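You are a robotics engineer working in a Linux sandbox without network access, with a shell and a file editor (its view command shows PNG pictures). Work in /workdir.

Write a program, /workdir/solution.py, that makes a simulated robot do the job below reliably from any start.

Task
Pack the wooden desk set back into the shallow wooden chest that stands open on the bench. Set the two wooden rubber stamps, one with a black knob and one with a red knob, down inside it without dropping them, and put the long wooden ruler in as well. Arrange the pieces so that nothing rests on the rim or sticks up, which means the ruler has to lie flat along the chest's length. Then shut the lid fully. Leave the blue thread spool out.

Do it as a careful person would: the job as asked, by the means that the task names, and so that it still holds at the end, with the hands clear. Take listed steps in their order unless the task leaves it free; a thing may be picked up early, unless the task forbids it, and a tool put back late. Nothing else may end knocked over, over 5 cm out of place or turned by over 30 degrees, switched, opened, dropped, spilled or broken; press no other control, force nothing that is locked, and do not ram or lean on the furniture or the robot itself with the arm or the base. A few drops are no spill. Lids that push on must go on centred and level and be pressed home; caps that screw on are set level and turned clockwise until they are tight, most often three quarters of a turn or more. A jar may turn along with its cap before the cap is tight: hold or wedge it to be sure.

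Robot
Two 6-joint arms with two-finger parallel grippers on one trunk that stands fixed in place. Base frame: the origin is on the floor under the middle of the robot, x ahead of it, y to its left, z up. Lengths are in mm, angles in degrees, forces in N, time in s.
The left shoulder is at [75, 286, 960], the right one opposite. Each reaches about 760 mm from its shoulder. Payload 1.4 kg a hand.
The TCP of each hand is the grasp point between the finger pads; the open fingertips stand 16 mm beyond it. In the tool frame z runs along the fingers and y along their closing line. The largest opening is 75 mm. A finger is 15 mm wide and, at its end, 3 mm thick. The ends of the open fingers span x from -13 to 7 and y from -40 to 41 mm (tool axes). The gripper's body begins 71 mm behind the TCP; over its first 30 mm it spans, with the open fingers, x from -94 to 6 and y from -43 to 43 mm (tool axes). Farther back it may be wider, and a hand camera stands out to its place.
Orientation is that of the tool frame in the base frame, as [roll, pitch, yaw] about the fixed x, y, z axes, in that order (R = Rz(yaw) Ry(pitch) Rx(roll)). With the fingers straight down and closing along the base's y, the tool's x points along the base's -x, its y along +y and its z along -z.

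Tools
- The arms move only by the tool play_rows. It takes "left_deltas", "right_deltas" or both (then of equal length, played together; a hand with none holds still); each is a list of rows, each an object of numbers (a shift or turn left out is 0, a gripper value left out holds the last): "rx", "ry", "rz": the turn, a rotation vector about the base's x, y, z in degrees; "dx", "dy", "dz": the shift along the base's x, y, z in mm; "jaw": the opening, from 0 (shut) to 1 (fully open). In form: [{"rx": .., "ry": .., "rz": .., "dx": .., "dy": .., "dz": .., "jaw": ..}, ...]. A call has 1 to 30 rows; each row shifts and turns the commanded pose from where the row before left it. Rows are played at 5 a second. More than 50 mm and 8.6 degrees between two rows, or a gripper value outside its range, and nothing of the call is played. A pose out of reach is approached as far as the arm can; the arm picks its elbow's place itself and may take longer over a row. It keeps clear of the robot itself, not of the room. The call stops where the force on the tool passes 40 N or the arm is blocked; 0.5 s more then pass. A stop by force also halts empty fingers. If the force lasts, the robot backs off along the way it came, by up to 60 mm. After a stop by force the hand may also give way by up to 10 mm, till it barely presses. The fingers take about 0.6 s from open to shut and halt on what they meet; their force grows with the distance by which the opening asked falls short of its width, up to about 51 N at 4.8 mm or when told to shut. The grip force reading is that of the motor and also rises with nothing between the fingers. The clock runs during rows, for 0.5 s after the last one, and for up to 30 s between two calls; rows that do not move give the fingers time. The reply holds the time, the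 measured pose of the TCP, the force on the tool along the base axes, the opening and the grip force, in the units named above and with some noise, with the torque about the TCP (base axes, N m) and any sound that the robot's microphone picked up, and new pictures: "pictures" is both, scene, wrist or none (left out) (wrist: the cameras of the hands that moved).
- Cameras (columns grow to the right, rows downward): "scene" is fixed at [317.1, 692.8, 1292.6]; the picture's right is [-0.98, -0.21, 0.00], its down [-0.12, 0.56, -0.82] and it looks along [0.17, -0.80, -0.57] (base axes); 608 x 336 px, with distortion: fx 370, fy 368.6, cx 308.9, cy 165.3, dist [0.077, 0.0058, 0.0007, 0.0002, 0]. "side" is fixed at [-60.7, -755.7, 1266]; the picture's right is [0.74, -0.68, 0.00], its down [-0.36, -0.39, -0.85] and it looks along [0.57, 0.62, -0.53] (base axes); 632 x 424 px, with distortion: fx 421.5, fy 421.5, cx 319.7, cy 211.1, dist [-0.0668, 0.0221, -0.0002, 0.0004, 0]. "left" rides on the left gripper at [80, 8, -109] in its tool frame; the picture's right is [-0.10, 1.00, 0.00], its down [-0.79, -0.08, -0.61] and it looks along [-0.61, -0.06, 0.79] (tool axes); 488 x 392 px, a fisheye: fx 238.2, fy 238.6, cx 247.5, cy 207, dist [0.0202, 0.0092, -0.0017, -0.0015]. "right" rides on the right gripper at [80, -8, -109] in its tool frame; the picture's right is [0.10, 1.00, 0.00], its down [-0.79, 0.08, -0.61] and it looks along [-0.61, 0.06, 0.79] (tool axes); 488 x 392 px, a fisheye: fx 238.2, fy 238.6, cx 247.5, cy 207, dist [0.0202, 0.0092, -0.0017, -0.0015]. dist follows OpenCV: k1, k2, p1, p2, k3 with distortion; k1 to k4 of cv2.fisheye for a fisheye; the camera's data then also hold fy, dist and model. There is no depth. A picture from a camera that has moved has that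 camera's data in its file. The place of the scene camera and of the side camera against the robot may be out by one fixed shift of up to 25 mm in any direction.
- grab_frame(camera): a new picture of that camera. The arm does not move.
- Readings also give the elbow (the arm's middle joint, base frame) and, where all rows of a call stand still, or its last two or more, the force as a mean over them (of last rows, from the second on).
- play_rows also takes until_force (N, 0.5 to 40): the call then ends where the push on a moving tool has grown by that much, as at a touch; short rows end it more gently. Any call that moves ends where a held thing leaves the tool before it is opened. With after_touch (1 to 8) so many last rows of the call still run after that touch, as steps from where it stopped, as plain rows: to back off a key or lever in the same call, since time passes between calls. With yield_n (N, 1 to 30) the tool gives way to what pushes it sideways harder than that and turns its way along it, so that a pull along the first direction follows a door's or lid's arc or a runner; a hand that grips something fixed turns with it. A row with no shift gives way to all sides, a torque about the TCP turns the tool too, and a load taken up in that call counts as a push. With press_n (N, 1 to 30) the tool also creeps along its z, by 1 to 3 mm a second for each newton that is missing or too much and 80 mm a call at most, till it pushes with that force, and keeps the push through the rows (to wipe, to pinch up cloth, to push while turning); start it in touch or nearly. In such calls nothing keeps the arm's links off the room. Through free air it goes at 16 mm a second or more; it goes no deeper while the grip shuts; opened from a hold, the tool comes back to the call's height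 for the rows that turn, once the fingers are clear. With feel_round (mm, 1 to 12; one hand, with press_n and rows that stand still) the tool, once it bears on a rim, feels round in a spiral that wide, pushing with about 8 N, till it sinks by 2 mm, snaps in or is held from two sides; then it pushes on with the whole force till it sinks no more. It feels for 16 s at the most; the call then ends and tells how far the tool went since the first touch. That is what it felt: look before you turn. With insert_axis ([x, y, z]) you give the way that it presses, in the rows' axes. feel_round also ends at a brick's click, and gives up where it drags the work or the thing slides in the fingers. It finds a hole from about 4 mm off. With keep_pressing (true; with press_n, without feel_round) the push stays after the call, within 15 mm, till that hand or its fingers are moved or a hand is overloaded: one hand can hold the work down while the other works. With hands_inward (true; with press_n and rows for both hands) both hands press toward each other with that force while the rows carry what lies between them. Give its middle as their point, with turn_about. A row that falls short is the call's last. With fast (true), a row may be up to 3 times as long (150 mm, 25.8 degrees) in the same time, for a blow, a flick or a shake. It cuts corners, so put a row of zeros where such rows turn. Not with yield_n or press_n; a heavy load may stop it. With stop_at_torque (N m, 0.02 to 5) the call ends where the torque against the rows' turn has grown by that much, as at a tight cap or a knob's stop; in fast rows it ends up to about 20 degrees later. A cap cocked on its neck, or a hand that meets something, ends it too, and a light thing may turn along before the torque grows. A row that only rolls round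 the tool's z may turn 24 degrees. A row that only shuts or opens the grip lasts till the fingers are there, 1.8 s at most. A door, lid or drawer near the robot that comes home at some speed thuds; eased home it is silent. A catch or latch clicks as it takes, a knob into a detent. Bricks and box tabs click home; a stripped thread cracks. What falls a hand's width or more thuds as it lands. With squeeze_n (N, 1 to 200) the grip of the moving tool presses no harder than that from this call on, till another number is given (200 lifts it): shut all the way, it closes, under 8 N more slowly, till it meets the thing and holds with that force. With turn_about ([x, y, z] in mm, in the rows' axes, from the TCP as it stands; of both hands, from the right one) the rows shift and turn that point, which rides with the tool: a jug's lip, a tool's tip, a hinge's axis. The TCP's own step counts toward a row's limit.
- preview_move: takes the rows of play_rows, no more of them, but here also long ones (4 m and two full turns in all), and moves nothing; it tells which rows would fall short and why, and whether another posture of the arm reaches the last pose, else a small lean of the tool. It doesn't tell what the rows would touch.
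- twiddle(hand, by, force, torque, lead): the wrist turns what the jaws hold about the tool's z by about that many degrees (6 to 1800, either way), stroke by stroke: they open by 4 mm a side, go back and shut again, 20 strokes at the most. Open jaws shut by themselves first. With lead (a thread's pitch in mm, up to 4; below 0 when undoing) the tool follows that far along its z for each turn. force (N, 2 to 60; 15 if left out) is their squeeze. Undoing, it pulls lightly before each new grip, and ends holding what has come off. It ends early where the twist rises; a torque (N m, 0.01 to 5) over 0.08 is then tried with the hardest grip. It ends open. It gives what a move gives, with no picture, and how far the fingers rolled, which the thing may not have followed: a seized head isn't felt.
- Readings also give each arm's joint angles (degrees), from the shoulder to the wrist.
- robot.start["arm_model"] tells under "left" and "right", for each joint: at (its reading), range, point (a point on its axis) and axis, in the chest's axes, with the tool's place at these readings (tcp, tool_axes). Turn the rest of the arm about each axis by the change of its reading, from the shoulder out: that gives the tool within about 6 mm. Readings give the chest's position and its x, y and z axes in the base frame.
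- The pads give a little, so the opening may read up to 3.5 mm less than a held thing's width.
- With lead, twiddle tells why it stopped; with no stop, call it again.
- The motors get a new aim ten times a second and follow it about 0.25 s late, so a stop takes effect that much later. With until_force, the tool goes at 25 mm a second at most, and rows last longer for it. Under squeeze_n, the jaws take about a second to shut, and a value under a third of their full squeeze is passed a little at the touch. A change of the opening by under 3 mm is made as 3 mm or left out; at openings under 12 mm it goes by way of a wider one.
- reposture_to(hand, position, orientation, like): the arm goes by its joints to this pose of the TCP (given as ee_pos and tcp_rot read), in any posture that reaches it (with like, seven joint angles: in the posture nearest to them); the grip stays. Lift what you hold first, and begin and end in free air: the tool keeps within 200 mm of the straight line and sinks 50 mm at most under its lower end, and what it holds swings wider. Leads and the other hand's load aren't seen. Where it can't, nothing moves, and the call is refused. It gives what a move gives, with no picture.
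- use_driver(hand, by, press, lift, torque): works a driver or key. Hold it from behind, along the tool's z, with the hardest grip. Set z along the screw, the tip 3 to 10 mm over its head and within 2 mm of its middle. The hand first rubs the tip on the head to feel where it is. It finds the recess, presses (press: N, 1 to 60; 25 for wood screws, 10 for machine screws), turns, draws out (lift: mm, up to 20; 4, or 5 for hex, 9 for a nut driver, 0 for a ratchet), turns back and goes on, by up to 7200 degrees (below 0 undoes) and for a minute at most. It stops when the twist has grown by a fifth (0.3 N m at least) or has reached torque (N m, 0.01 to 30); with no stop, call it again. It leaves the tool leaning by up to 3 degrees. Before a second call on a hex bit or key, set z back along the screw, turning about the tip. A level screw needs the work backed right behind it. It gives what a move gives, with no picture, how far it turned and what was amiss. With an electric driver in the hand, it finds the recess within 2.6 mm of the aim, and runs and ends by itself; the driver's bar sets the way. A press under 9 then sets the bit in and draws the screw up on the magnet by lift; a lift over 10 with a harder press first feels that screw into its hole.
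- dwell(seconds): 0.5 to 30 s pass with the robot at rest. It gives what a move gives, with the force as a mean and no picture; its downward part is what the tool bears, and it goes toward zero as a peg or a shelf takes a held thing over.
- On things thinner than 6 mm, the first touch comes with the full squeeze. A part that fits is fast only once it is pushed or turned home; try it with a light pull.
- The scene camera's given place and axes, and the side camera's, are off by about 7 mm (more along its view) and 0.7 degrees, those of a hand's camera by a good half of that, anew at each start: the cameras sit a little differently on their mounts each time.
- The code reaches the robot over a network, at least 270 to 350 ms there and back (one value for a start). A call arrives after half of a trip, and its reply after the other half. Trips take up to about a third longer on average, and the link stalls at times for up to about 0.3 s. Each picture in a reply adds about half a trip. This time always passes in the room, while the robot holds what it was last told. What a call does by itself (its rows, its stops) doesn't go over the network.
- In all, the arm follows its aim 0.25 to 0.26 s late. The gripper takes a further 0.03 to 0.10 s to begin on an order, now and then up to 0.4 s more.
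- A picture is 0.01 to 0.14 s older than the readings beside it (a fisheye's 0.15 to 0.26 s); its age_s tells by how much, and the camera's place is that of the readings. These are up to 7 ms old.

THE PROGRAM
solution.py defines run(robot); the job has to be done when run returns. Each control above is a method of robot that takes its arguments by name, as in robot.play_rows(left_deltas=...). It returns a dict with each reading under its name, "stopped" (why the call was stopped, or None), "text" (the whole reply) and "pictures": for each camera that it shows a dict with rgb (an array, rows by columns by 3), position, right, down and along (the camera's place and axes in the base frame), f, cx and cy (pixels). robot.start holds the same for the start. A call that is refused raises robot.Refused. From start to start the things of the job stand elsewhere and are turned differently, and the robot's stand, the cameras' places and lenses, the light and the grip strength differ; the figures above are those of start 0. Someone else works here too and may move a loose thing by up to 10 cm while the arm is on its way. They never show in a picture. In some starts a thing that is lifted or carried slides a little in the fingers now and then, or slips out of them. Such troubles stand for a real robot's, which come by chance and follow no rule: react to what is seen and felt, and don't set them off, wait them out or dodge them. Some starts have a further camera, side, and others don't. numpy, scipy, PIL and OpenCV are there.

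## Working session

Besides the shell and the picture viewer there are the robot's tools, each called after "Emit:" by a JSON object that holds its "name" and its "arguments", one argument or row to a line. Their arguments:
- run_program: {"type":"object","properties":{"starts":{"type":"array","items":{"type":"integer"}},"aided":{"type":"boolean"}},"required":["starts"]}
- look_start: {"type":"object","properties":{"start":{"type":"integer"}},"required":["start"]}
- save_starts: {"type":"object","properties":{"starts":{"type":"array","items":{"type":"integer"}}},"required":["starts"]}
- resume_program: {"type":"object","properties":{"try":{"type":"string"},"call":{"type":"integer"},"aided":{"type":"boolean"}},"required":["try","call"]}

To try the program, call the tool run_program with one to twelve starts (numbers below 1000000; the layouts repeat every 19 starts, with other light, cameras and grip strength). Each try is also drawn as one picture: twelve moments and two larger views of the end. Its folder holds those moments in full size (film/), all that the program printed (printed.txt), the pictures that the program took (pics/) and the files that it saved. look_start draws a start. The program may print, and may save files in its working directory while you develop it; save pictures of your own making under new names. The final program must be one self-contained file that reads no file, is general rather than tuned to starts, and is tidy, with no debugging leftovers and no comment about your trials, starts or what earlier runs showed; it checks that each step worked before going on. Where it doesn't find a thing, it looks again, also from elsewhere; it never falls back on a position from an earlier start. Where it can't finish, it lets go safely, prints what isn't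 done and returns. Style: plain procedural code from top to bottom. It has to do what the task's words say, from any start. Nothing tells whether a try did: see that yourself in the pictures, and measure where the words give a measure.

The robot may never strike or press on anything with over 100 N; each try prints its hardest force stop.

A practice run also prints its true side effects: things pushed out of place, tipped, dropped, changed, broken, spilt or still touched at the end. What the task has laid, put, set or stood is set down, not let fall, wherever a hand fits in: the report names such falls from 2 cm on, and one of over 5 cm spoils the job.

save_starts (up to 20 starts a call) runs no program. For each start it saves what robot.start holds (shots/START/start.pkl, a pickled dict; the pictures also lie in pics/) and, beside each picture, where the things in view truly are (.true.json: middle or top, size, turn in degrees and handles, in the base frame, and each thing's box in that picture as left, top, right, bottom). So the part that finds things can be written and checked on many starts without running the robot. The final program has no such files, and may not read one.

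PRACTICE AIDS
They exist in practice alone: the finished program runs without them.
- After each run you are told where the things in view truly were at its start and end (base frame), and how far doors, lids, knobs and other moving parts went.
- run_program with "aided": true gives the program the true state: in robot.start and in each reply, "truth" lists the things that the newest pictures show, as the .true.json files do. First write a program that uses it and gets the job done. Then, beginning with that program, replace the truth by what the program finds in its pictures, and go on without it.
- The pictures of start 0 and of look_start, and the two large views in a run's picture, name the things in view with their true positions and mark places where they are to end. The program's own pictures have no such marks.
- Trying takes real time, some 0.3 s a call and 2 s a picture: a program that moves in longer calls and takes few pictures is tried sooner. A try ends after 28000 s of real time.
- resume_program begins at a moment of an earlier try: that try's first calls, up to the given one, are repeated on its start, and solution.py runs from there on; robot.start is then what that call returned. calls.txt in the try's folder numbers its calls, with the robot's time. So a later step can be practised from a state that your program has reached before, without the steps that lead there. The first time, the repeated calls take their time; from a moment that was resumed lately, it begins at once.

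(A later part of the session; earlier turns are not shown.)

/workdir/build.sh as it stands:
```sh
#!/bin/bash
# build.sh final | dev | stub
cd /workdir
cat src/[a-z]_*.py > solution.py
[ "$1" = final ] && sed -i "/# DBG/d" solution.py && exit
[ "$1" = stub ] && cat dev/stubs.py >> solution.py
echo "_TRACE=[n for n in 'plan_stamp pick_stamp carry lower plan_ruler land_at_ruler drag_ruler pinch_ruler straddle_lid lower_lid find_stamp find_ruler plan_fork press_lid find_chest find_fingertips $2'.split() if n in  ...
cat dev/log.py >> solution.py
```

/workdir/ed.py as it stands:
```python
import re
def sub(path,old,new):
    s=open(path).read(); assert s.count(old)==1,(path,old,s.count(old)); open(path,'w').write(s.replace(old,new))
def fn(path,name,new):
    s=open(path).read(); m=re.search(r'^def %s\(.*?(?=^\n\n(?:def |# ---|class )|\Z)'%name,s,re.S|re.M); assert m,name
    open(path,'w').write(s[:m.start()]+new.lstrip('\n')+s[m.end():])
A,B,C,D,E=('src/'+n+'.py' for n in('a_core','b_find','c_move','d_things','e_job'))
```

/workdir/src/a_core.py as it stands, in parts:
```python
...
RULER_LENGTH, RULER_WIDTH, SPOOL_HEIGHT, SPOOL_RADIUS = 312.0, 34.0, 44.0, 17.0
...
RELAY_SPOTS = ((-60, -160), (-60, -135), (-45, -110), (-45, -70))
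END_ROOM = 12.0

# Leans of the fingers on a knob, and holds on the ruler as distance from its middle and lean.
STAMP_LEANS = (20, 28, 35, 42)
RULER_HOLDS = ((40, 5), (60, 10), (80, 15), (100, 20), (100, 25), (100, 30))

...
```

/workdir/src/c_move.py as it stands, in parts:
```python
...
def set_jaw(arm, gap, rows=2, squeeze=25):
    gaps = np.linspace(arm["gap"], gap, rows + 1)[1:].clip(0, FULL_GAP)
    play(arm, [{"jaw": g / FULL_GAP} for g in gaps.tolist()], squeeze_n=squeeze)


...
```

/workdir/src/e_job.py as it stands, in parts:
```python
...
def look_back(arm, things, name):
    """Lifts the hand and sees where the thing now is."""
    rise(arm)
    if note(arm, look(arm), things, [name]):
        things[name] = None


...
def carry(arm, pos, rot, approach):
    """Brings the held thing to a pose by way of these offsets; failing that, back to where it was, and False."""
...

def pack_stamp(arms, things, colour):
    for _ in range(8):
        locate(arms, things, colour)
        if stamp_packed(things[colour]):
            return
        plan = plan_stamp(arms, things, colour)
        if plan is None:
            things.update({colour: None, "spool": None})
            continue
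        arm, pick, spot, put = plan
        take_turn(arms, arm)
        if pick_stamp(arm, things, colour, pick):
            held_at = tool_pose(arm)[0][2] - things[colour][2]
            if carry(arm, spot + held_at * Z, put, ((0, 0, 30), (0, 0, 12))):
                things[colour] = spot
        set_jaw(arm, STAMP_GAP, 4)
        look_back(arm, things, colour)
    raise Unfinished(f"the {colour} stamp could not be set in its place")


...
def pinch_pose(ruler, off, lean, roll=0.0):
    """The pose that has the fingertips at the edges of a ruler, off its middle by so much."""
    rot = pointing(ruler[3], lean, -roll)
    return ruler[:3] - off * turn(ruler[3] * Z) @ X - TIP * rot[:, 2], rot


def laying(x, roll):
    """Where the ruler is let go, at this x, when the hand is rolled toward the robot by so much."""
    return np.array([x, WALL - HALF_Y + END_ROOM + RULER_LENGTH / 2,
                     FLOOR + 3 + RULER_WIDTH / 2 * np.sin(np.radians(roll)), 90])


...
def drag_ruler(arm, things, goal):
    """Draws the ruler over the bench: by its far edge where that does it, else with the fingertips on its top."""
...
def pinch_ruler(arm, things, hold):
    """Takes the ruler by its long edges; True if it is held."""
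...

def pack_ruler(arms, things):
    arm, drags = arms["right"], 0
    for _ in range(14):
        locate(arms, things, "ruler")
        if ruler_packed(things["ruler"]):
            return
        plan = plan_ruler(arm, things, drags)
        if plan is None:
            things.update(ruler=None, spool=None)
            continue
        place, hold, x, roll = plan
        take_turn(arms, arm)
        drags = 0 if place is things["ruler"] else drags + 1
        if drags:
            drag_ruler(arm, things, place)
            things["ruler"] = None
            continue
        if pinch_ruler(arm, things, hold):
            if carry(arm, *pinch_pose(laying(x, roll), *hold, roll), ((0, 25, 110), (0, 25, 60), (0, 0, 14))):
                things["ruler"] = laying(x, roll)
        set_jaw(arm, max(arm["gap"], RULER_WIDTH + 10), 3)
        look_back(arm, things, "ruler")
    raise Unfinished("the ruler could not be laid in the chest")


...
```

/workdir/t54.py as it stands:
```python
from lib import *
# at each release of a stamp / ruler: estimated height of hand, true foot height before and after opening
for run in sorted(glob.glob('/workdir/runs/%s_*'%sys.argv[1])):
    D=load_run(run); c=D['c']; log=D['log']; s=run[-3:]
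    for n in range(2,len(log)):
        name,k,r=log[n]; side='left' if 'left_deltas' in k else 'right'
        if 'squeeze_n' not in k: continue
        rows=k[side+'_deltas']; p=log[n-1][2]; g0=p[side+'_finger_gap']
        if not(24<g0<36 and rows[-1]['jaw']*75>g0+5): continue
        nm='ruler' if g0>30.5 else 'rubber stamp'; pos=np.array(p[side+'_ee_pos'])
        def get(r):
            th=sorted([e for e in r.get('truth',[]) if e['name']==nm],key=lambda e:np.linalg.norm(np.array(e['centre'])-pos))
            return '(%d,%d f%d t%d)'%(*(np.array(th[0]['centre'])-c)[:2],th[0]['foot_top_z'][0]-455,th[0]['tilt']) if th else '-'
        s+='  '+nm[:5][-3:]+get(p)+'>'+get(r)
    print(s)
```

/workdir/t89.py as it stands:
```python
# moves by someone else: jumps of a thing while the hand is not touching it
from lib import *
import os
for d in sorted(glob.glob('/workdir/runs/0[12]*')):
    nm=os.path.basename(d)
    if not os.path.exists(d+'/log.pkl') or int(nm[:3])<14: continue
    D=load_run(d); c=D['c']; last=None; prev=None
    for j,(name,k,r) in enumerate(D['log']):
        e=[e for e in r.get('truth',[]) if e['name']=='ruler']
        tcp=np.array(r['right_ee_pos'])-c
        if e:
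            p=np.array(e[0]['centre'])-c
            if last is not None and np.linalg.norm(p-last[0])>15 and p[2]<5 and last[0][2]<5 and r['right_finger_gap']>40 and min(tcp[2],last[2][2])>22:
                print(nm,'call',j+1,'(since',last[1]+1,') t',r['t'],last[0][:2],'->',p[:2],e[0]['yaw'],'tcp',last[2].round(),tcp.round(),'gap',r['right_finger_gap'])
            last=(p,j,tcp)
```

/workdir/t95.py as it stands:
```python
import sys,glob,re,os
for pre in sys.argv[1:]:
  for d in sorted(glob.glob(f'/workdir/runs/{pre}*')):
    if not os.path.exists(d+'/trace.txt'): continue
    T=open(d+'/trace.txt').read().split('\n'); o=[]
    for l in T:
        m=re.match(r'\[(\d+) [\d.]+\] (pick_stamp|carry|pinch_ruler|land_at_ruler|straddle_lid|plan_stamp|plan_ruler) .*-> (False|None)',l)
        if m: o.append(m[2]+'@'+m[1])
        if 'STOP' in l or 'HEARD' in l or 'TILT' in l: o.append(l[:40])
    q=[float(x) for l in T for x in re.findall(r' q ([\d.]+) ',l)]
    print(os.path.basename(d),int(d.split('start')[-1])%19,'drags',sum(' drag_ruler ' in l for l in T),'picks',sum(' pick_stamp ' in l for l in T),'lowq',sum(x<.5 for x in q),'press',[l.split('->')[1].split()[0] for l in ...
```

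Emit:
{"name": "run_program", "arguments": {
  "starts": [1037,2000,2001,2002,2003,2004,2005,2007,2008,2010,2012,2014],
  "aided": true
}}

```text
start 1037: the program ran to its end; ended at 539 s after 222 calls; force stops 0; side effects: none; picture: runs/034_start1037/film.png
truly, at the start (base frame, mm): rubber stamp middle [440.0, -140.0, 492.0], turned -90.0 degrees; silverware chest top [540.0, 185.0, 468.0], turned -90.0 degrees; rubber stamp middle [440.0, -260.0, 492.0], turned -90.0 degrees; ruler middle [540.0, -240.0, 456.0], turned -90.0 degrees; silverware chest lid middle [693.0, 185.0, 681.0], turned to 92.0 degrees (shut 0.0, open 92.0)
truly, at the end (base frame, mm): rubber stamp middle [601.0, 115.0, 504.0], turned -75.0 degrees; silverware chest top [540.0, 185.0, 468.0], turned -90.0 degrees; rubber stamp middle [598.0, 255.0, 504.0], turned -46.0 degrees; ruler middle [509.0, 124.0, 468.0], turned -90.0 degrees; silverware chest lid middle [540.0, 185.0, 555.0], turned to -0.0 degrees (shut 0.0, open 92.0)
truly, parts that move: silverware chest lid turns from 0 (shut) to 92 (open) degrees: 92 at the start, -0 to 92 on the way, -0 at the end; box corner sash lock turns from 0 (shut) to 80 (open) degrees: -0 at the start, -0 to -0 on the way, -0 at the end
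Done: the stamps and the ruler are in the chest, and its lid is shut.
t 538.4 calls 222 looks 38 ['[107 254.3] MOVED ruler [   0. -425.] [ -25. -416.] -95.0', '[152 376.2] MOVED ruler [ -34. -408.] [ -22. -410.] -102.0', '[214 515.1] HEARD heard: thud']

start 2000: the program ran to its end; ended at 386 s after 168 calls; force stops 0; side effects: none; picture: runs/034_start2000/film.png
truly, at the start (base frame, mm): rubber stamp middle [340.0, -290.0, 492.0], turned -90.0 degrees; silverware chest top [440.0, 35.0, 468.0], turned -90.0 degrees; rubber stamp middle [340.0, -410.0, 492.0], turned -90.0 degrees; ruler middle [440.0, -390.0, 456.0], turned -90.0 degrees; silverware chest lid middle [593.0, 35.0, 681.0], turned to 92.0 degrees (shut 0.0, open 92.0)
truly, at the end (base frame, mm): rubber stamp middle [492.0, -37.0, 504.0], turned -75.0 degrees; silverware chest top [440.0, 35.0, 468.0], turned -90.0 degrees; rubber stamp middle [496.0, -124.0, 504.0], turned -76.0 degrees; ruler middle [391.0, -15.0, 468.0], turned -91.0 degrees; silverware chest lid middle [440.0, 35.0, 555.0], turned to -0.0 degrees (shut 0.0, open 92.0)
truly, parts that move: silverware chest lid turns from 0 (shut) to 92 (open) degrees: 92 at the start, -0 to 92 on the way, -0 at the end; box corner sash lock turns from 0 (shut) to 80 (open) degrees: -0 at the start, -0 to -0 on the way, -0 at the end; box corner window crank turns from 0 (shut) to 2160 (open) degrees: -0 at the start, -0 to -0 on the way, -0 at the end
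Done: the stamps and the ruler are in the chest, and its lid is shut.
t 386.2 calls 168 looks 32 ['[65 151.9] MOVED ruler [   0. -425.] [  62. -472.] -89.0', '[86 206.6] MOVED ruler [  62. -472.] [  54. -406.] -89.0', '[160 363.1] HEARD heard: thud']

start 2001: the program ran to its end; ended at 407 s after 176 calls; force stops 0; side effects: none; picture: runs/034_start2001/film.png
truly, at the start (base frame, mm): rubber stamp middle [340.0, -340.0, 492.0], turned -90.0 degrees; silverware chest top [440.0, -15.0, 468.0], turned -90.0 degrees; rubber stamp middle [340.0, -460.0, 492.0], turned -90.0 degrees; ruler middle [440.0, -440.0, 456.0], turned -90.0 degrees; silverware chest lid middle [593.0, -15.0, 681.0], turned to 92.0 degrees (shut 0.0, open 92.0)
truly, at the end (base frame, mm): rubber stamp middle [496.0, -86.0, 504.0], turned -69.0 degrees; silverware chest top [440.0, -15.0, 468.0], turned -90.0 degrees; rubber stamp middle [493.0, 54.0, 504.0], turned -20.0 degrees; ruler middle [386.0, -67.0, 468.0], turned -90.0 degrees; silverware chest lid middle [440.0, -15.0, 555.0], turned to -0.0 degrees (shut 0.0, open 92.0)
truly, parts that move: silverware chest lid turns from 0 (shut) to 92 (open) degrees: 92 at the start, -0 to 92 on the way, -0 at the end; box corner sash lock turns from 0 (shut) to 80 (open) degrees: -0 at the start, -0 to -0 on the way, -0 at the end
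Done: the stamps and the ruler are in the chest, and its lid is shut.
t 406.7 calls 176 looks 35 ['[64 146.1] MOVED ruler [   0. -425.] [  81. -443.] -87.0', '[93 229.3] MOVED ruler [  81. -443.] [  34. -428.] -93.0']

start 2002: the program ran to its end; ended at 305 s after 142 calls; force stops 0; side effects: none; picture: runs/034_start2002/film.png
truly, at the start (base frame, mm): rubber stamp middle [390.0, -240.0, 492.0], turned -90.0 degrees; silverware chest top [490.0, 85.0, 468.0], turned -90.0 degrees; rubber stamp middle [390.0, -360.0, 492.0], turned -90.0 degrees; ruler middle [490.0, -340.0, 456.0], turned -90.0 degrees; silverware chest lid middle [643.0, 85.0, 681.0], turned to 92.0 degrees (shut 0.0, open 92.0)
truly, at the end (base frame, mm): rubber stamp middle [544.0, 13.0, 504.0], turned -66.0 degrees; silverware chest top [490.0, 85.0, 468.0], turned -90.0 degrees; rubber stamp middle [544.0, -74.0, 504.0], turned -84.0 degrees; ruler middle [462.0, 42.0, 468.0], turned -90.0 degrees; silverware chest lid middle [490.0, 85.0, 555.0], turned to -0.0 degrees (shut 0.0, open 92.0)
truly, parts that move: silverware chest lid turns from 0 (shut) to 92 (open) degrees: 92 at the start, -0 to 92 on the way, -0 at the end; box corner sash lock turns from 0 (shut) to 80 (open) degrees: -0 at the start, -0 to -0 on the way, -0 at the end
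Done: the stamps and the ruler are in the chest, and its lid is shut.
t 304.8 calls 142 looks 24 ['[134 282.6] HEARD heard: thud']

start 2003: the program ran to its end; ended at 422 s after 187 calls; force stops 0; side effects: none; picture: runs/034_start2003/film.png
truly, at the start (base frame, mm): rubber stamp middle [440.0, -240.0, 492.0], turned -90.0 degrees; silverware chest top [540.0, 85.0, 468.0], turned -90.0 degrees; rubber stamp middle [440.0, -360.0, 492.0], turned -90.0 degrees; ruler middle [540.0, -340.0, 456.0], turned -90.0 degrees; silverware chest lid middle [693.0, 85.0, 681.0], turned to 92.0 degrees (shut 0.0, open 92.0)
truly, at the end (base frame, mm): rubber stamp middle [595.0, -76.0, 504.0], turned -91.0 degrees; silverware chest top [540.0, 85.0, 468.0], turned -90.0 degrees; rubber stamp middle [599.0, 155.0, 504.0], turned -40.0 degrees; ruler middle [506.0, 35.0, 468.0], turned -90.0 degrees; silverware chest lid middle [540.0, 85.0, 555.0], turned to -0.0 degrees (shut 0.0, open 92.0)
truly, parts that move: silverware chest lid turns from 0 (shut) to 92 (open) degrees: 92 at the start, -0 to 92 on the way, -0 at the end; box corner sash lock turns from 0 (shut) to 80 (open) degrees: -0 at the start, -0 to -0 on the way, -0 at the end
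Done: the stamps and the ruler are in the chest, and its lid is shut.
t 421.8 calls 187 looks 32 ['[107 242.7] MOVED ruler [   0. -425.] [ -24. -418.] -91.0']

start 2004: the program ran to its end; ended at 433 s after 194 calls; force stops 0; side effects: none; picture: runs/034_start2004/film.png
truly, at the start (base frame, mm): rubber stamp middle [440.0, -240.0, 492.0], turned -90.0 degrees; silverware chest top [540.0, 85.0, 468.0], turned -90.0 degrees; rubber stamp middle [440.0, -360.0, 492.0], turned -90.0 degrees; ruler middle [540.0, -340.0, 456.0], turned -90.0 degrees; silverware chest lid middle [693.0, 85.0, 681.0], turned to 92.0 degrees (shut 0.0, open 92.0)
truly, at the end (base frame, mm): rubber stamp middle [594.0, -75.0, 504.0], turned -91.0 degrees; silverware chest top [540.0, 85.0, 468.0], turned -90.0 degrees; rubber stamp middle [596.0, 155.0, 504.0], turned -40.0 degrees; ruler middle [512.0, 36.0, 468.0], turned -90.0 degrees; silverware chest lid middle [540.0, 85.0, 555.0], turned to -0.0 degrees (shut 0.0, open 92.0)
truly, parts that move: silverware chest lid turns from 0 (shut) to 92 (open) degrees: 92 at the start, -0 to 92 on the way, -0 at the end; box corner sash lock turns from 0 (shut) to 80 (open) degrees: -0 at the start, -0 to -0 on the way, -0 at the end
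Done: the stamps and the ruler are in the chest, and its lid is shut.
t 432.9 calls 194 looks 34 ['[94 210.1] MOVED ruler [   0. -425.] [  51. -462.] -91.0', '[110 248.7] MOVED ruler [  51. -462.] [ -23. -429.] -90.0']

start 2005: the program ran to its end; ended at 470 s after 211 calls; force stops 0; side effects: none; picture: runs/034_start2005/film.png
truly, at the start (base frame, mm): rubber stamp middle [440.0, -140.0, 492.0], turned -90.0 degrees; silverware chest top [540.0, 185.0, 468.0], turned -90.0 degrees; rubber stamp middle [440.0, -260.0, 492.0], turned -90.0 degrees; ruler middle [540.0, -240.0, 456.0], turned -90.0 degrees; silverware chest lid middle [693.0, 185.0, 681.0], turned to 92.0 degrees (shut 0.0, open 92.0)
truly, at the end (base frame, mm): rubber stamp middle [598.0, 255.0, 504.0], turned -92.0 degrees; silverware chest top [540.0, 185.0, 468.0], turned -90.0 degrees; rubber stamp middle [595.0, 345.0, 504.0], turned -52.0 degrees; ruler middle [524.0, 134.0, 468.0], turned -90.0 degrees; silverware chest lid middle [540.0, 185.0, 555.0], turned to -0.0 degrees (shut 0.0, open 92.0)
truly, parts that move: silverware chest lid turns from 0 (shut) to 92 (open) degrees: 92 at the start, -0 to 92 on the way, -0 at the end; box corner sash lock turns from 0 (shut) to 80 (open) degrees: -0 at the start, -0 to -0 on the way, -0 at the end
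Done: the stamps and the ruler are in the chest, and its lid is shut.
t 469.5 calls 211 looks 38 ['[126 282.3] MOVED ruler [   0. -425.] [ -29. -416.] -91.0']

start 2007: the program ran to its end; ended at 304 s after 140 calls; force stops 0; side effects: none; picture: runs/034_start2007/film.png
truly, at the start (base frame, mm): rubber stamp middle [340.0, -240.0, 492.0], turned -90.0 degrees; silverware chest top [440.0, 85.0, 468.0], turned -90.0 degrees; rubber stamp middle [340.0, -360.0, 492.0], turned -90.0 degrees; ruler middle [440.0, -340.0, 456.0], turned -90.0 degrees; silverware chest lid middle [593.0, 85.0, 681.0], turned to 92.0 degrees (shut 0.0, open 92.0)
truly, at the end (base frame, mm): rubber stamp middle [500.0, 18.0, 504.0], turned -65.0 degrees; silverware chest top [440.0, 85.0, 468.0], turned -90.0 degrees; rubber stamp middle [496.0, -72.0, 504.0], turned -96.0 degrees; ruler middle [391.0, 38.0, 468.0], turned -90.0 degrees; silverware chest lid middle [440.0, 85.0, 555.0], turned to -0.0 degrees (shut 0.0, open 92.0)
truly, parts that move: silverware chest lid turns from 0 (shut) to 92 (open) degrees: 92 at the start, -0 to 92 on the way, -0 at the end; box corner sash lock turns from 0 (shut) to 80 (open) degrees: -0 at the start, -0 to -0 on the way, -0 at the end
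Done: the stamps and the ruler are in the chest, and its lid is shut.
t 303.6 calls 140 looks 24 ['[132 280.9] HEARD heard: thud']

start 2008: the program ran to its end; ended at 419 s after 183 calls; force stops 0; side effects: none; picture: runs/034_start2008/film.png
truly, at the start (base frame, mm): rubber stamp middle [440.0, -240.0, 492.0], turned -90.0 degrees; silverware chest top [540.0, 85.0, 468.0], turned -90.0 degrees; rubber stamp middle [440.0, -360.0, 492.0], turned -90.0 degrees; ruler middle [540.0, -340.0, 456.0], turned -90.0 degrees; silverware chest lid middle [693.0, 85.0, 681.0], turned to 92.0 degrees (shut 0.0, open 92.0)
truly, at the end (base frame, mm): rubber stamp middle [590.0, -76.0, 504.0], turned -91.0 degrees; silverware chest top [540.0, 85.0, 468.0], turned -90.0 degrees; rubber stamp middle [602.0, 156.0, 504.0], turned -56.0 degrees; ruler middle [518.0, 32.0, 468.0], turned -89.0 degrees; silverware chest lid middle [540.0, 85.0, 555.0], turned to -0.0 degrees (shut 0.0, open 92.0)
truly, parts that move: silverware chest lid turns from 0 (shut) to 92 (open) degrees: 92 at the start, -0 to 92 on the way, -0 at the end; box corner sash lock turns from 0 (shut) to 80 (open) degrees: -0 at the start, -0 to -0 on the way, -0 at the end
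Done: the stamps and the ruler are in the chest, and its lid is shut.
t 418.4 calls 183 looks 31 ['[102 235.5] MOVED ruler [   0. -425.] [ -38. -415.] -90.0']

start 2010: the program ran to its end; ended at 321 s after 148 calls; force stops 0; side effects: none; picture: runs/034_start2010/film.png
truly, at the start (base frame, mm): rubber stamp middle [340.0, -240.0, 492.0], turned -90.0 degrees; silverware chest top [440.0, 85.0, 468.0], turned -90.0 degrees; rubber stamp middle [340.0, -360.0, 492.0], turned -90.0 degrees; ruler middle [440.0, -340.0, 456.0], turned -90.0 degrees; silverware chest lid middle [593.0, 85.0, 681.0], turned to 92.0 degrees (shut 0.0, open 92.0)
truly, at the end (base frame, mm): rubber stamp middle [499.0, 19.0, 504.0], turned -94.0 degrees; silverware chest top [440.0, 85.0, 468.0], turned -90.0 degrees; rubber stamp middle [492.0, -74.0, 504.0], turned -94.0 degrees; ruler middle [390.0, 40.0, 468.0], turned -90.0 degrees; silverware chest lid middle [440.0, 85.0, 555.0], turned to -0.0 degrees (shut 0.0, open 92.0)
truly, parts that move: silverware chest lid turns from 0 (shut) to 92 (open) degrees: 92 at the start, -0 to 92 on the way, -0 at the end; box corner sash lock turns from 0 (shut) to 80 (open) degrees: -0 at the start, -0 to -0 on the way, -0 at the end
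Done: the stamps and the ruler are in the chest, and its lid is shut.
t 320.5 calls 148 looks 24 ['[140 297.4] HEARD heard: thud']

start 2012: the program ran to its end; ended at 456 s after 194 calls; force stops 0; side effects: none; picture: runs/034_start2012/film.png
truly, at the start (base frame, mm): rubber stamp middle [440.0, -140.0, 492.0], turned -90.0 degrees; silverware chest top [540.0, 185.0, 468.0], turned -90.0 degrees; rubber stamp middle [440.0, -260.0, 492.0], turned -90.0 degrees; ruler middle [540.0, -240.0, 456.0], turned -90.0 degrees; silverware chest lid middle [693.0, 185.0, 681.0], turned to 92.0 degrees (shut 0.0, open 92.0)
truly, at the end (base frame, mm): rubber stamp middle [596.0, 120.0, 504.0], turned -76.0 degrees; silverware chest top [540.0, 185.0, 468.0], turned -90.0 degrees; rubber stamp middle [597.0, 253.0, 504.0], turned -44.0 degrees; ruler middle [523.0, 136.0, 468.0], turned -88.0 degrees; silverware chest lid middle [540.0, 185.0, 555.0], turned to -0.0 degrees (shut 0.0, open 92.0)
truly, parts that move: silverware chest lid turns from 0 (shut) to 92 (open) degrees: 92 at the start, -0 to 92 on the way, -0 at the end; box corner sash lock turns from 0 (shut) to 80 (open) degrees: -0 at the start, -0 to -0 on the way, -0 at the end
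Done: the stamps and the ruler are in the chest, and its lid is shut.
t 455.5 calls 194 looks 33 ['[108 258.8] MOVED ruler [   0. -425.] [ -21. -419.] -91.0', '[109 261.6] MOVED ruler [ -21. -419.] [ -36. -417.] -90.0']

start 2014: the program ran to its end; ended at 414 s after 186 calls; force stops 0; side effects: none; picture: runs/034_start2014/film.png
truly, at the start (base frame, mm): rubber stamp middle [440.0, -240.0, 492.0], turned -90.0 degrees; silverware chest top [540.0, 85.0, 468.0], turned -90.0 degrees; rubber stamp middle [440.0, -360.0, 492.0], turned -90.0 degrees; ruler middle [540.0, -340.0, 456.0], turned -90.0 degrees; silverware chest lid middle [693.0, 85.0, 681.0], turned to 92.0 degrees (shut 0.0, open 92.0)
truly, at the end (base frame, mm): rubber stamp middle [594.0, -76.0, 504.0], turned -90.0 degrees; silverware chest top [540.0, 85.0, 468.0], turned -90.0 degrees; rubber stamp middle [598.0, 152.0, 504.0], turned -41.0 degrees; ruler middle [508.0, 35.0, 468.0], turned -89.0 degrees; silverware chest lid middle [540.0, 85.0, 555.0], turned to -0.0 degrees (shut 0.0, open 92.0)
truly, parts that move: silverware chest lid turns from 0 (shut) to 92 (open) degrees: 92 at the start, -0 to 92 on the way, -0 at the end; box corner sash lock turns from 0 (shut) to 80 (open) degrees: -0 at the start, -0 to -0 on the way, -0 at the end
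Done: the stamps and the ruler are in the chest, and its lid is shut.
t 414.0 calls 186 looks 32 ['[104 233.4] MOVED ruler [   0. -425.] [ -31. -418.] -91.0', '[105 236.2] MOVED ruler [ -31. -418.] [ -47. -415.] -91.0']
```

```bash
cd /workdir && python3 t95.py 033 034
```

```text
033_start1018 11 drags 3 picks 3 lowq 1 press ['4.4'] []
033_start1037 11 drags 5 picks 3 lowq 7 press ['2.4'] ['land_at_ruler@161', 'pinch_ruler@161', 'land_at_ruler@185', 'pinch_ruler@185', 'land_at_ruler@195', 'pinch_ruler@195', 'land_at_ruler@206', 'pinch_ruler@206', 'land_at_ruler@216', 'pinch_ruler@216']
033_start1056 11 drags 4 picks 3 lowq 1 press ['3.7'] []
033_start1075 11 drags 3 picks 3 lowq 2 press ['1.5'] []
033_start1094 11 drags 3 picks 3 lowq 3 press ['0.9'] []
033_start1113 11 drags 3 picks 3 lowq 1 press ['0.7'] ['[219 529.2] HEARD heard: thud']
034_start1037 11 drags 3 picks 3 lowq 2 press ['2.0'] ['[214 515.1] HEARD heard: thud']
034_start2000 5 drags 2 picks 2 lowq 4 press ['1.4'] ['land_at_ruler@66', 'pinch_ruler@66', 'land_at_ruler@74', '[160 363.1] HEARD heard: thud']
034_start2001 6 drags 2 picks 2 lowq 2 press ['-0.2'] ['land_at_ruler@65']
034_start2002 7 drags 0 picks 2 lowq 2 press ['3.6'] ['[134 282.6] HEARD heard: thud']
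034_start2003 8 drags 1 picks 3 lowq 2 press ['2.6'] []
034_start2004 9 drags 2 picks 3 lowq 2 press ['2.6'] ['land_at_ruler@98']
034_start2005 10 drags 1 picks 4 lowq 2 press ['1.8'] []
034_start2007 12 drags 0 picks 2 lowq 2 press ['0.1'] ['[132 280.9] HEARD heard: thud']
034_start2008 13 drags 1 picks 3 lowq 1 press ['4.1'] []
034_start2010 15 drags 0 picks 2 lowq 2 press ['3.1'] ['[140 297.4] HEARD heard: thud']
034_start2012 17 drags 1 picks 3 lowq 1 press ['0.9'] []
034_start2014 0 drags 1 picks 3 lowq 1 press ['1.1'] []
```

```bash
cd /workdir && sed -n '/plan_ruler/,/carry/p' runs/034_start2000/trace.txt | grep -v "find_stamp" | cut -c1-200 | sed 's/bl(.*ru(/ru(/' | head -40
```

```text
[59 135.0] plan_ruler right  0 -> ([  -1.  -428.4    0.    90. ],(40,5),-48,0) at [  55.  -159.7  163.6] gap 55.8
[62 144.6]     go [  14.1 -473.9  175. ] True calls 1 err [ 3.2  3.7 10. ] [ 0.5 -0.4 -0. ]
[63 147.1]     go [  14.1 -473.9   86.3] True calls 1 err [-0.4  0.   1. ] [ 0.2  0.1 -0.2]
[64 148.2]   look#17 right [  13.7 -473.9   87.3] q 0.00 inn [ 0.  -0.1 -0. ] gap 58.9 ru(0,-425,0 y-90 t0) lid 92.0
[64 148.2] find_ruler right 1.43/0.00 [  -1.  -428.4    0.    90. ] -> [  -1.  -433.4    0.    89.7] 
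[65 151.9] MOVED ruler [   0. -425.] [  62. -472.] -89.0
[65 151.9]     go [  13.7 -479.1   28.4] True calls 1 err [ 2.8 -0.6  0.3] [-0.2 -0.2  0. ]
[66 153.0]   look#18 right [  16.6 -479.8   28.7] q 0.00 inn [ 0.1 -0.1  0.1] gap 58.9 ru(62,-472,0 y-89 t0) lid 92.0
[66 153.0] find_ruler right 0.56/0.00 [  -1.  -433.4    0.    89.7] -> [  59.  -432.     0.    91.3] 
[66 153.0] land_at_ruler right   -> False at [  16.6 -479.8   28.7] gap 58.9
[66 153.0] pinch_ruler right  (40,5) -> False at [  16.6 -479.8   28.7] gap 58.9
[69 160.2]   look#19 right [  11.4 -477.5  165.2] q 0.85 inn [1.9 0.4 0.9] gap 58.9 ru(62,-472,0 y-89 t0) lid 92.0
[69 160.2] find_ruler right 1.04/0.00 [  59.  -432.     0.    91.3] -> [  62. -432.    0.   91.] 
[69 160.2] plan_ruler right  0 -> ([  40. -402.    0.   90.],(40,5),-48,0) at [  11.4 -477.5  165.2] gap 58.9
[72 170.1]     go [  97.4 -434.8  175. ] True calls 1 err [ 4.2 -2.6 11.3] [-0.2 -0.3  0.5]
[73 172.6]     go [  97.4 -434.8   89.2] True calls 1 err [-2.4 -0.5 -0.8] [-0.1  0.6 -0.1]
[74 173.6]   look#20 right [  93.7 -435.3   87.8] q 0.83 inn [-1.3 -0.  -0.7] gap 74.9 ru(62,-472,0 y-89 t0) lid 92.0
[74 173.6] find_ruler right 1.61/0.00 [  62. -432.    0.   91.] -> [  62.6 -468.1    0.    91.3] 
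[74 173.6] land_at_ruler right   -> False at [  93.7 -435.3   87.8] gap 74.9
[74 173.6] drag_ruler right  [  40. -402.    0.   90.] -> None at [  93.7 -435.3   87.8] gap 74.9
[76 180.3]     go [ -60. -400.  210.] True calls 1 err [ 0.2 -0.5  1.4] [0.2 0.  0. ]
[76 180.3]     go [ -60. -400.  210.] True calls 0 err [ 0.2 -0.5  1.4] [0.2 0.  0. ]
[77 181.4]   look#21 right [ -58.8 -400.4  211.7] q 0.74 inn [1.  0.1 0.3] gap 74.9 ru(62,-472,0 y-89 t0) lid 92.0
[77 181.4] find_ruler right 0.75/0.00 None -> [  61.6 -476.4    0.    91.3] 
[77 181.4] plan_ruler right  1 -> ([  40. -402.    0.   90.],(40,5),-48,0) at [ -58.8 -400.4  211.7] gap 74.9
[79 187.9]     go [  64.9 -481.5  175. ] True calls 1 err [1.1 1.7 8.2] [-0.3  0.1 -0.6]
[80 190.4]     go [  64.9 -481.5   88.9] True calls 1 err [ 1.2 -1.2  1.2] [-0.1 -0.1 -0.3]
[81 191.5]   look#22 right [  65.2 -481.8   89.1] q 0.82 inn [-0.9  0.9 -1. ] gap 74.9 ru(62,-472,0 y-89 t0) lid 92.0
[81 191.5] find_ruler right 1.66/0.00 [  61.6 -476.4    0.    91.3] -> [  61.7 -476.4    0.    91.3] 
[82 195.4]     go [  65.  -481.5   30.9] True calls 1 err [ 1.8 -0.3 -0.5] [-0.  -0.4  0.1]
[83 196.4]   look#23 right [  66.6 -481.7   30.4] q 0.77 inn [-0.1  0.1 -0.1] gap 74.9 ru(62,-472,0 y-89 t0) lid 92.0
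[83 196.4] find_ruler right 1.41/0.00 [  61.7 -476.4    0.    91.3] -> [  60.6 -476.4    0.    91.3] 
[83 196.4]     go [  63.9 -481.6   30.9] True calls 0 err [ 2.8 -0.1 -0.5] [-0.  -0.4  0.1]
[85 202.3] land_at_ruler right   -> True at [  55.6 -478.6   19.5] gap 74.9
[86 206.6] MOVED ruler [  62. -472.] [  54. -406.] -89.0
[87 209.5] drag_ruler right  [  40. -402.    0.   90.] -> None at [  42.6 -403.9   31. ] gap 74.9
[89 214.8]     go [ -60. -400.  210.] True calls 1 err [-0.4  2.6  0.9] [ 0.  -0.2  0.7]
[89 214.8]     go [ -60. -400.  210.] True calls 0 err [-0.4  2.6  0.9] [ 0.  -0.2  0.7]
[90 215.9]   look#24 right [ -59.1 -396.9  211.6] q 0.77 inn [1.3 0.4 0.7] gap 74.9 ru(46,-399,0 y-88 t0) lid 92.0
[90 215.9] find_ruler right 0.89/0.00 None -> [  45.  -401.1    0.    92. ] 
```

```bash
cd /workdir && python3 - <<'E'
from ed import *
import glob
def find(t): return [p for p in glob.glob('src/*.py') if t in open(p).read()][0]
p=find('def pack_ruler')
sub(p,'''        if drags:
            drag_ruler(arm, things, place)
            things["ruler"] = None
            continue
        if pinch_ruler(arm, things, hold):
            if carry(arm, *pinch_pose(laying(x, roll), *hold, roll), ((0, 25, 110), (0, 25, 60), (0, 0, 14))):
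                things["ruler"] = laying(x, roll)
        set_jaw(arm, max(arm["gap"], RULER_WIDTH + 10), 3)
        look_back(arm, things, "ruler")
''','''        goal, laid = laying(x, roll), False
        if drags:
            drag_ruler(arm, things, place)
        else:
            laid = pinch_ruler(arm, things, hold) and carry(arm, *pinch_pose(goal, *hold, roll), RULER_APPROACH)
            set_jaw(arm, max(arm["gap"], RULER_WIDTH + 10), 3)
        things["ruler"] = goal if laid else None
        if laid:
            look_back(arm, things, "ruler")
''')
sub(find('def pack_stamp'),'put, ((0, 0, 30), (0, 0, 12))):','put, STAMP_APPROACH):')
sub(find('END_ROOM = 12.0'),'''END_ROOM = 12.0
''','''END_ROOM = 12.0

# The offsets by way of which a stamp and the ruler come down to their places.
STAMP_APPROACH, RULER_APPROACH = ((0, 0, 30), (0, 0, 12)), ((0, 25, 110), (0, 25, 60), (0, 0, 14))
''')
E
./build.sh dev; python3 t89.py 026 028 029 030 034 2>&1 | tail -30 | cut -c1-200
```

```text
014_start109 call 145 (since 144 ) t 257.5 [   0. -425.] -> [   4. -400.] -86.0 tcp [  -8. -425.   36.] [  -3. -396.   25.] gap 74.9
014_start109 call 146 (since 145 ) t 259.3 [   4. -400.] -> [ -30. -399.] -86.0 tcp [  -3. -396.   25.] [ -40. -396.   41.] gap 74.9
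014_start112 call 141 (since 140 ) t 238.9 [   0. -425.] -> [ -13. -401.] -90.0 tcp [  -9. -425.   33.] [ -11. -396.   23.] gap 75.0
014_start112 call 142 (since 141 ) t 240.5 [ -13. -401.] -> [ -29. -403.] -89.0 tcp [ -11. -396.   23.] [ -34. -397.   47.] gap 75.0
014_start113 call 100 (since 99 ) t 177.6 [   0. -425.] -> [   6. -406.] -88.0 tcp [  -6. -434.   36.] [  -2. -411.   23.] gap 74.6
014_start113 call 101 (since 100 ) t 179.2 [   6. -406.] -> [ -28. -401.] -90.0 tcp [  -2. -411.   23.] [ -41. -406.   38.] gap 74.6
014_start115 call 161 (since 160 ) t 268.9 [   0. -425.] -> [   6. -403.] -88.0 tcp [  -7. -425.   41.] [  -6. -400.   28.] gap 74.9
014_start115 call 162 (since 161 ) t 270.5 [   6. -403.] -> [ -20. -403.] -87.0 tcp [  -6. -400.   28.] [ -36. -401.   46.] gap 74.9
016_start119 call 68 (since 67 ) t 122.8 [   0. -425.] -> [  62. -416.] -91.0 tcp [  -2. -472.   85.] [  -0. -474.   28.] gap 53.0
016_start122 call 105 (since 104 ) t 190.8 [   0. -425.] -> [   1. -405.] -90.0 tcp [  -6. -427.   38.] [ -12. -405.   26.] gap 74.4
016_start122 call 106 (since 105 ) t 192.7 [   1. -405.] -> [ -36. -400.] -92.0 tcp [ -12. -405.   26.] [ -53. -399.   40.] gap 74.6
016_start123 call 104 (since 103 ) t 188.1 [   0. -425.] -> [  -8. -405.] -91.0 tcp [  -7. -432.   40.] [ -18. -408.   29.] gap 74.9
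016_start123 call 105 (since 104 ) t 189.9 [  -8. -405.] -> [ -39. -401.] -91.0 tcp [ -18. -408.   29.] [ -52. -403.   47.] gap 74.9
016_start124 call 128 (since 127 ) t 231.8 [   0. -425.] -> [  84. -442.] -88.0 tcp [  -8. -428.   89.] [  -5. -422.   32.] gap 74.9
019_start117 call 90 (since 89 ) t 169.1 [   0. -425.] -> [  64. -445.] -92.0 tcp [  -8. -429.   82.] [  -4. -427.   26.] gap 74.7
019_start117 call 91 (since 90 ) t 170.2 [  64. -445.] -> [  86. -452.] -94.0 tcp [  -4. -427.   26.] [  -4. -427.   26.] gap 74.7
019_start122 call 97 (since 96 ) t 182.1 [   0. -425.] -> [  -2. -402.] -89.0 tcp [  -5. -428.   38.] [ -14. -404.   26.] gap 74.6
019_start122 call 98 (since 97 ) t 184.0 [  -2. -402.] -> [ -41. -398.] -89.0 tcp [ -14. -404.   26.] [ -53. -400.   43.] gap 74.9
019_start128 call 128 (since 127 ) t 226.9 [   0. -425.] -> [ -11. -403.] -89.0 tcp [ -10. -426.   38.] [ -12. -399.   26.] gap 74.6
019_start128 call 129 (since 128 ) t 228.5 [ -11. -403.] -> [ -31. -402.] -89.0 tcp [ -12. -399.   26.] [ -36. -399.   51.] gap 74.8
019_start129 call 70 (since 69 ) t 127.5 [   0. -425.] -> [ -17. -480.] -90.0 tcp [   0. -473.   90.] [  -2. -474.   29.] gap 53.5
022_start120 call 65 (since 64 ) t 124.3 [   0. -425.] -> [  68. -461.] -90.0 tcp [   4. -440.   84.] [   2. -441.   29.] gap 74.9
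023_start129 call 67 (since 66 ) t 125.0 [   0. -425.] -> [ -47. -475.] -89.0 tcp [  12. -481.   88.] [  17. -480.   26.] gap 58.6
026_start134 call 110 (since 109 ) t 253.8 [   0. -425.] -> [  26. -471.] -90.0 tcp [  35. -427.   98.] [  40. -425.   41.] gap 74.5
026_start134 call 128 (since 127 ) t 295.1 [  26. -471.] -> [  -4. -405.] -91.0 tcp [  18. -473.   26.] [ -15. -398.   27.] gap 74.5
026_start139 call 65 (since 64 ) t 150.0 [   0. -425.] -> [  76. -481.] -89.0 tcp [   2. -440.   85.] [   3. -442.   27.] gap 75.0
029_start199 call 103 (since 102 ) t 234.8 [   0. -425.] -> [ -18. -420.] -91.0 tcp [  19. -428.   25.] [  -2. -409.   26.] gap 74.8
029_start200 call 222 (since 221 ) t 593.6 [ -25. -398.] -> [ -34. -458.] -89.0 tcp [  17. -406.  102.] [   0. -405.   41.] gap 75.0
```

Emit:
{"name": "run_program", "arguments": {
  "starts": [119,129,139,2000,2018,2011],
  "aided": true
}}

```text
start 119: the program ran to its end; ended at 300 s after 138 calls; force stops 0; side effects: none; picture: runs/035_start119/film.png
truly, at the start (base frame, mm): rubber stamp middle [340.0, -290.0, 492.0], turned -90.0 degrees; silverware chest top [440.0, 35.0, 468.0], turned -90.0 degrees; rubber stamp middle [340.0, -410.0, 492.0], turned -90.0 degrees; ruler middle [440.0, -390.0, 456.0], turned -90.0 degrees; silverware chest lid middle [593.0, 35.0, 681.0], turned to 92.0 degrees (shut 0.0, open 92.0)
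truly, at the end (base frame, mm): rubber stamp middle [497.0, -36.0, 504.0], turned -75.0 degrees; silverware chest top [440.0, 35.0, 468.0], turned -90.0 degrees; rubber stamp middle [493.0, -124.0, 504.0], turned -77.0 degrees; ruler middle [384.0, -15.0, 468.0], turned -90.0 degrees; silverware chest lid middle [440.0, 35.0, 555.0], turned to -0.0 degrees (shut 0.0, open 92.0)
truly, parts that move: silverware chest lid turns from 0 (shut) to 92 (open) degrees: 92 at the start, -0 to 92 on the way, -0 at the end; box corner sash lock turns from 0 (shut) to 80 (open) degrees: -0 at the start, -0 to -0 on the way, -0 at the end; box corner window crank turns from 0 (shut) to 2160 (open) degrees: -0 at the start, -0 to -0 on the way, -0 at the end
Done: the stamps and the ruler are in the chest, and its lid is shut.
t 299.8 calls 138 looks 24 ['[130 276.9] HEARD heard: thud']

start 129: the program ran to its end; ended at 299 s after 138 calls; force stops 0; side effects: none; picture: runs/035_start129/film.png
truly, at the start (base frame, mm): rubber stamp middle [340.0, -240.0, 492.0], turned -90.0 degrees; silverware chest top [440.0, 85.0, 468.0], turned -90.0 degrees; rubber stamp middle [340.0, -360.0, 492.0], turned -90.0 degrees; ruler middle [440.0, -340.0, 456.0], turned -90.0 degrees; silverware chest lid middle [593.0, 85.0, 681.0], turned to 92.0 degrees (shut 0.0, open 92.0)
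truly, at the end (base frame, mm): rubber stamp middle [496.0, 14.0, 504.0], turned -95.0 degrees; silverware chest top [440.0, 85.0, 468.0], turned -90.0 degrees; rubber stamp middle [494.0, -74.0, 504.0], turned -94.0 degrees; ruler middle [389.0, 35.0, 468.0], turned -91.0 degrees; silverware chest lid middle [440.0, 85.0, 555.0], turned to -0.0 degrees (shut 0.0, open 92.0)
truly, parts that move: silverware chest lid turns from 0 (shut) to 92 (open) degrees: 92 at the start, -0 to 92 on the way, -0 at the end; box corner sash lock turns from 0 (shut) to 80 (open) degrees: -0 at the start, -0 to -0 on the way, -0 at the end
Done: the stamps and the ruler are in the chest, and its lid is shut.
t 298.9 calls 138 looks 24 []

start 139: the program ran to its end; ended at 336 s after 150 calls; force stops 0; side effects: none; picture: runs/035_start139/film.png
truly, at the start (base frame, mm): rubber stamp middle [340.0, -340.0, 492.0], turned -90.0 degrees; silverware chest top [440.0, -15.0, 468.0], turned -90.0 degrees; rubber stamp middle [340.0, -460.0, 492.0], turned -90.0 degrees; ruler middle [440.0, -440.0, 456.0], turned -90.0 degrees; silverware chest lid middle [593.0, -15.0, 681.0], turned to 92.0 degrees (shut 0.0, open 92.0)
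truly, at the end (base frame, mm): rubber stamp middle [492.0, -86.0, 504.0], turned -69.0 degrees; silverware chest top [440.0, -15.0, 468.0], turned -90.0 degrees; rubber stamp middle [496.0, 59.0, 504.0], turned -21.0 degrees; ruler middle [389.0, -67.0, 468.0], turned -91.0 degrees; silverware chest lid middle [440.0, -15.0, 555.0], turned to -0.0 degrees (shut 0.0, open 92.0)
truly, parts that move: silverware chest lid turns from 0 (shut) to 92 (open) degrees: 92 at the start, -0 to 92 on the way, -0 at the end; box corner sash lock turns from 0 (shut) to 80 (open) degrees: -0 at the start, -0 to -0 on the way, -0 at the end
Done: the stamps and the ruler are in the chest, and its lid is shut.
t 336.1 calls 150 looks 27 ['[69 160.8] MOVED ruler [   1. -425.] [  29. -403.] -97.0', '[142 312.8] HEARD heard: thud']

start 2000: the program ran to its end; ended at 304 s after 137 calls; force stops 0; side effects: none; picture: runs/035_start2000/film.png
truly, at the start (base frame, mm): rubber stamp middle [340.0, -290.0, 492.0], turned -90.0 degrees; silverware chest top [440.0, 35.0, 468.0], turned -90.0 degrees; rubber stamp middle [340.0, -410.0, 492.0], turned -90.0 degrees; ruler middle [440.0, -390.0, 456.0], turned -90.0 degrees; silverware chest lid middle [593.0, 35.0, 681.0], turned to 92.0 degrees (shut 0.0, open 92.0)
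truly, at the end (base frame, mm): rubber stamp middle [491.0, -36.0, 504.0], turned -75.0 degrees; silverware chest top [440.0, 35.0, 468.0], turned -90.0 degrees; rubber stamp middle [492.0, -125.0, 504.0], turned -77.0 degrees; ruler middle [392.0, -12.0, 468.0], turned -90.0 degrees; silverware chest lid middle [440.0, 35.0, 555.0], turned to -0.0 degrees (shut 0.0, open 92.0)
truly, parts that move: silverware chest lid turns from 0 (shut) to 92 (open) degrees: 92 at the start, -0 to 92 on the way, -0 at the end; box corner sash lock turns from 0 (shut) to 80 (open) degrees: -0 at the start, -0 to -0 on the way, -0 at the end; box corner window crank turns from 0 (shut) to 2160 (open) degrees: -0 at the start, -0 to -0 on the way, -0 at the end
Done: the stamps and the ruler are in the chest, and its lid is shut.
t 303.9 calls 137 looks 24 ['[129 281.0] HEARD heard: thud']

start 2018: the program ran to its end; ended at 309 s after 142 calls; force stops 0; side effects: none; picture: runs/035_start2018/film.png
truly, at the start (base frame, mm): rubber stamp middle [340.0, -240.0, 492.0], turned -90.0 degrees; silverware chest top [440.0, 85.0, 468.0], turned -90.0 degrees; rubber stamp middle [340.0, -360.0, 492.0], turned -90.0 degrees; ruler middle [440.0, -340.0, 456.0], turned -90.0 degrees; silverware chest lid middle [593.0, 85.0, 681.0], turned to 92.0 degrees (shut 0.0, open 92.0)
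truly, at the end (base frame, mm): rubber stamp middle [492.0, 13.0, 504.0], turned -66.0 degrees; silverware chest top [440.0, 85.0, 468.0], turned -90.0 degrees; rubber stamp middle [491.0, -73.0, 504.0], turned -97.0 degrees; ruler middle [386.0, 33.0, 468.0], turned -91.0 degrees; silverware chest lid middle [440.0, 85.0, 555.0], turned to -0.0 degrees (shut 0.0, open 92.0)
truly, parts that move: silverware chest lid turns from 0 (shut) to 92 (open) degrees: 92 at the start, -0 to 92 on the way, -0 at the end; box corner sash lock turns from 0 (shut) to 80 (open) degrees: -0 at the start, -0 to -0 on the way, -0 at the end
Done: the stamps and the ruler are in the chest, and its lid is shut.
t 308.6 calls 142 looks 24 ['[134 285.7] HEARD heard: thud']

start 2011: the program ran to its end; ended at 460 s after 188 calls; force stops 0; side effects: none; picture: runs/035_start2011/film.png
truly, at the start (base frame, mm): rubber stamp middle [340.0, -240.0, 492.0], turned -90.0 degrees; silverware chest top [440.0, 85.0, 468.0], turned -90.0 degrees; rubber stamp middle [340.0, -360.0, 492.0], turned -90.0 degrees; ruler middle [440.0, -340.0, 456.0], turned -90.0 degrees; silverware chest lid middle [593.0, 85.0, 681.0], turned to 92.0 degrees (shut 0.0, open 92.0)
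truly, at the end (base frame, mm): rubber stamp middle [495.0, 17.0, 504.0], turned -96.0 degrees; silverware chest top [440.0, 85.0, 468.0], turned -90.0 degrees; rubber stamp middle [495.0, -74.0, 504.0], turned -96.0 degrees; ruler middle [391.0, 41.0, 468.0], turned -90.0 degrees; silverware chest lid middle [440.0, 85.0, 555.0], turned to -0.0 degrees (shut 0.0, open 92.0)
truly, parts that move: silverware chest lid turns from 0 (shut) to 92 (open) degrees: 92 at the start, -0 to 92 on the way, -0 at the end; box corner sash lock turns from 0 (shut) to 80 (open) degrees: -0 at the start, -0 to -0 on the way, -0 at the end
Done: the stamps and the ruler are in the chest, and its lid is shut.
t 459.9 calls 188 looks 41 ['[66 149.7] MOVED ruler [   0. -425.] [  76. -474.] -89.0', '[180 436.5] HEARD heard: thud']
```

```bash
cd /workdir && python3 t95.py 035; python3 t54.py 035 | cut -c1-200
```

```text
035_start119 5 drags 0 picks 2 lowq 2 press ['0.6'] ['[130 276.9] HEARD heard: thud']
035_start129 15 drags 0 picks 2 lowq 2 press ['2.5'] []
035_start139 6 drags 1 picks 2 lowq 2 press ['0.2'] ['[142 312.8] HEARD heard: thud']
035_start2000 5 drags 0 picks 2 lowq 2 press ['1.3'] ['[129 281.0] HEARD heard: thud']
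035_start2011 16 drags 1 picks 2 lowq 4 press ['2.7'] ['land_at_ruler@67', 'pinch_ruler@67', 'land_at_ruler@91', '[180 436.5] HEARD heard: thud']
035_start2018 4 drags 0 picks 2 lowq 2 press ['2.9'] ['[134 285.7] HEARD heard: thud']
119  bbe(57,-70 f12 t0)>(57,-71 f12 t0)  bbe(53,-160 f12 t1)>(53,-159 f12 t0)  ler(-53,-49 f12 t0)>(-52,-49 f12 t0)  ler(-56,-50 f12 t0)>(-56,-50 f12 t0)
129  bbe(56,-71 f12 t1)>(56,-71 f12 t0)  bbe(54,-159 f12 t0)>(54,-159 f12 t0)  ler(-48,-49 f12 t1)>(-49,-49 f12 t0)
139  bbe(53,-71 f12 t1)>(52,-71 f12 t0)  bbe(56,74 f12 t0)>(56,74 f12 t0)  ler(-49,-51 f12 t1)>(-49,-51 f12 t0)
000  bbe(51,-71 f13 t0)>(51,-71 f12 t0)  bbe(52,-160 f12 t0)>(52,-160 f12 t0)  ler(-45,-46 f13 t1)>(-45,-46 f12 t0)  ler(-48,-47 f12 t0)>(-48,-47 f12 t0)
011  bbe(56,-67 f12 t1)>(55,-68 f12 t0)  bbe(55,-160 f12 t1)>(55,-159 f12 t0)  ler(-48,-44 f12 t0)>(-47,-44 f12 t0)
018  bbe(52,-72 f12 t1)>(52,-72 f12 t0)  bbe(51,-158 f15 t1)>(51,-158 f12 t0)  ler(-50,-50 f13 t1)>(-50,-51 f12 t0)
```

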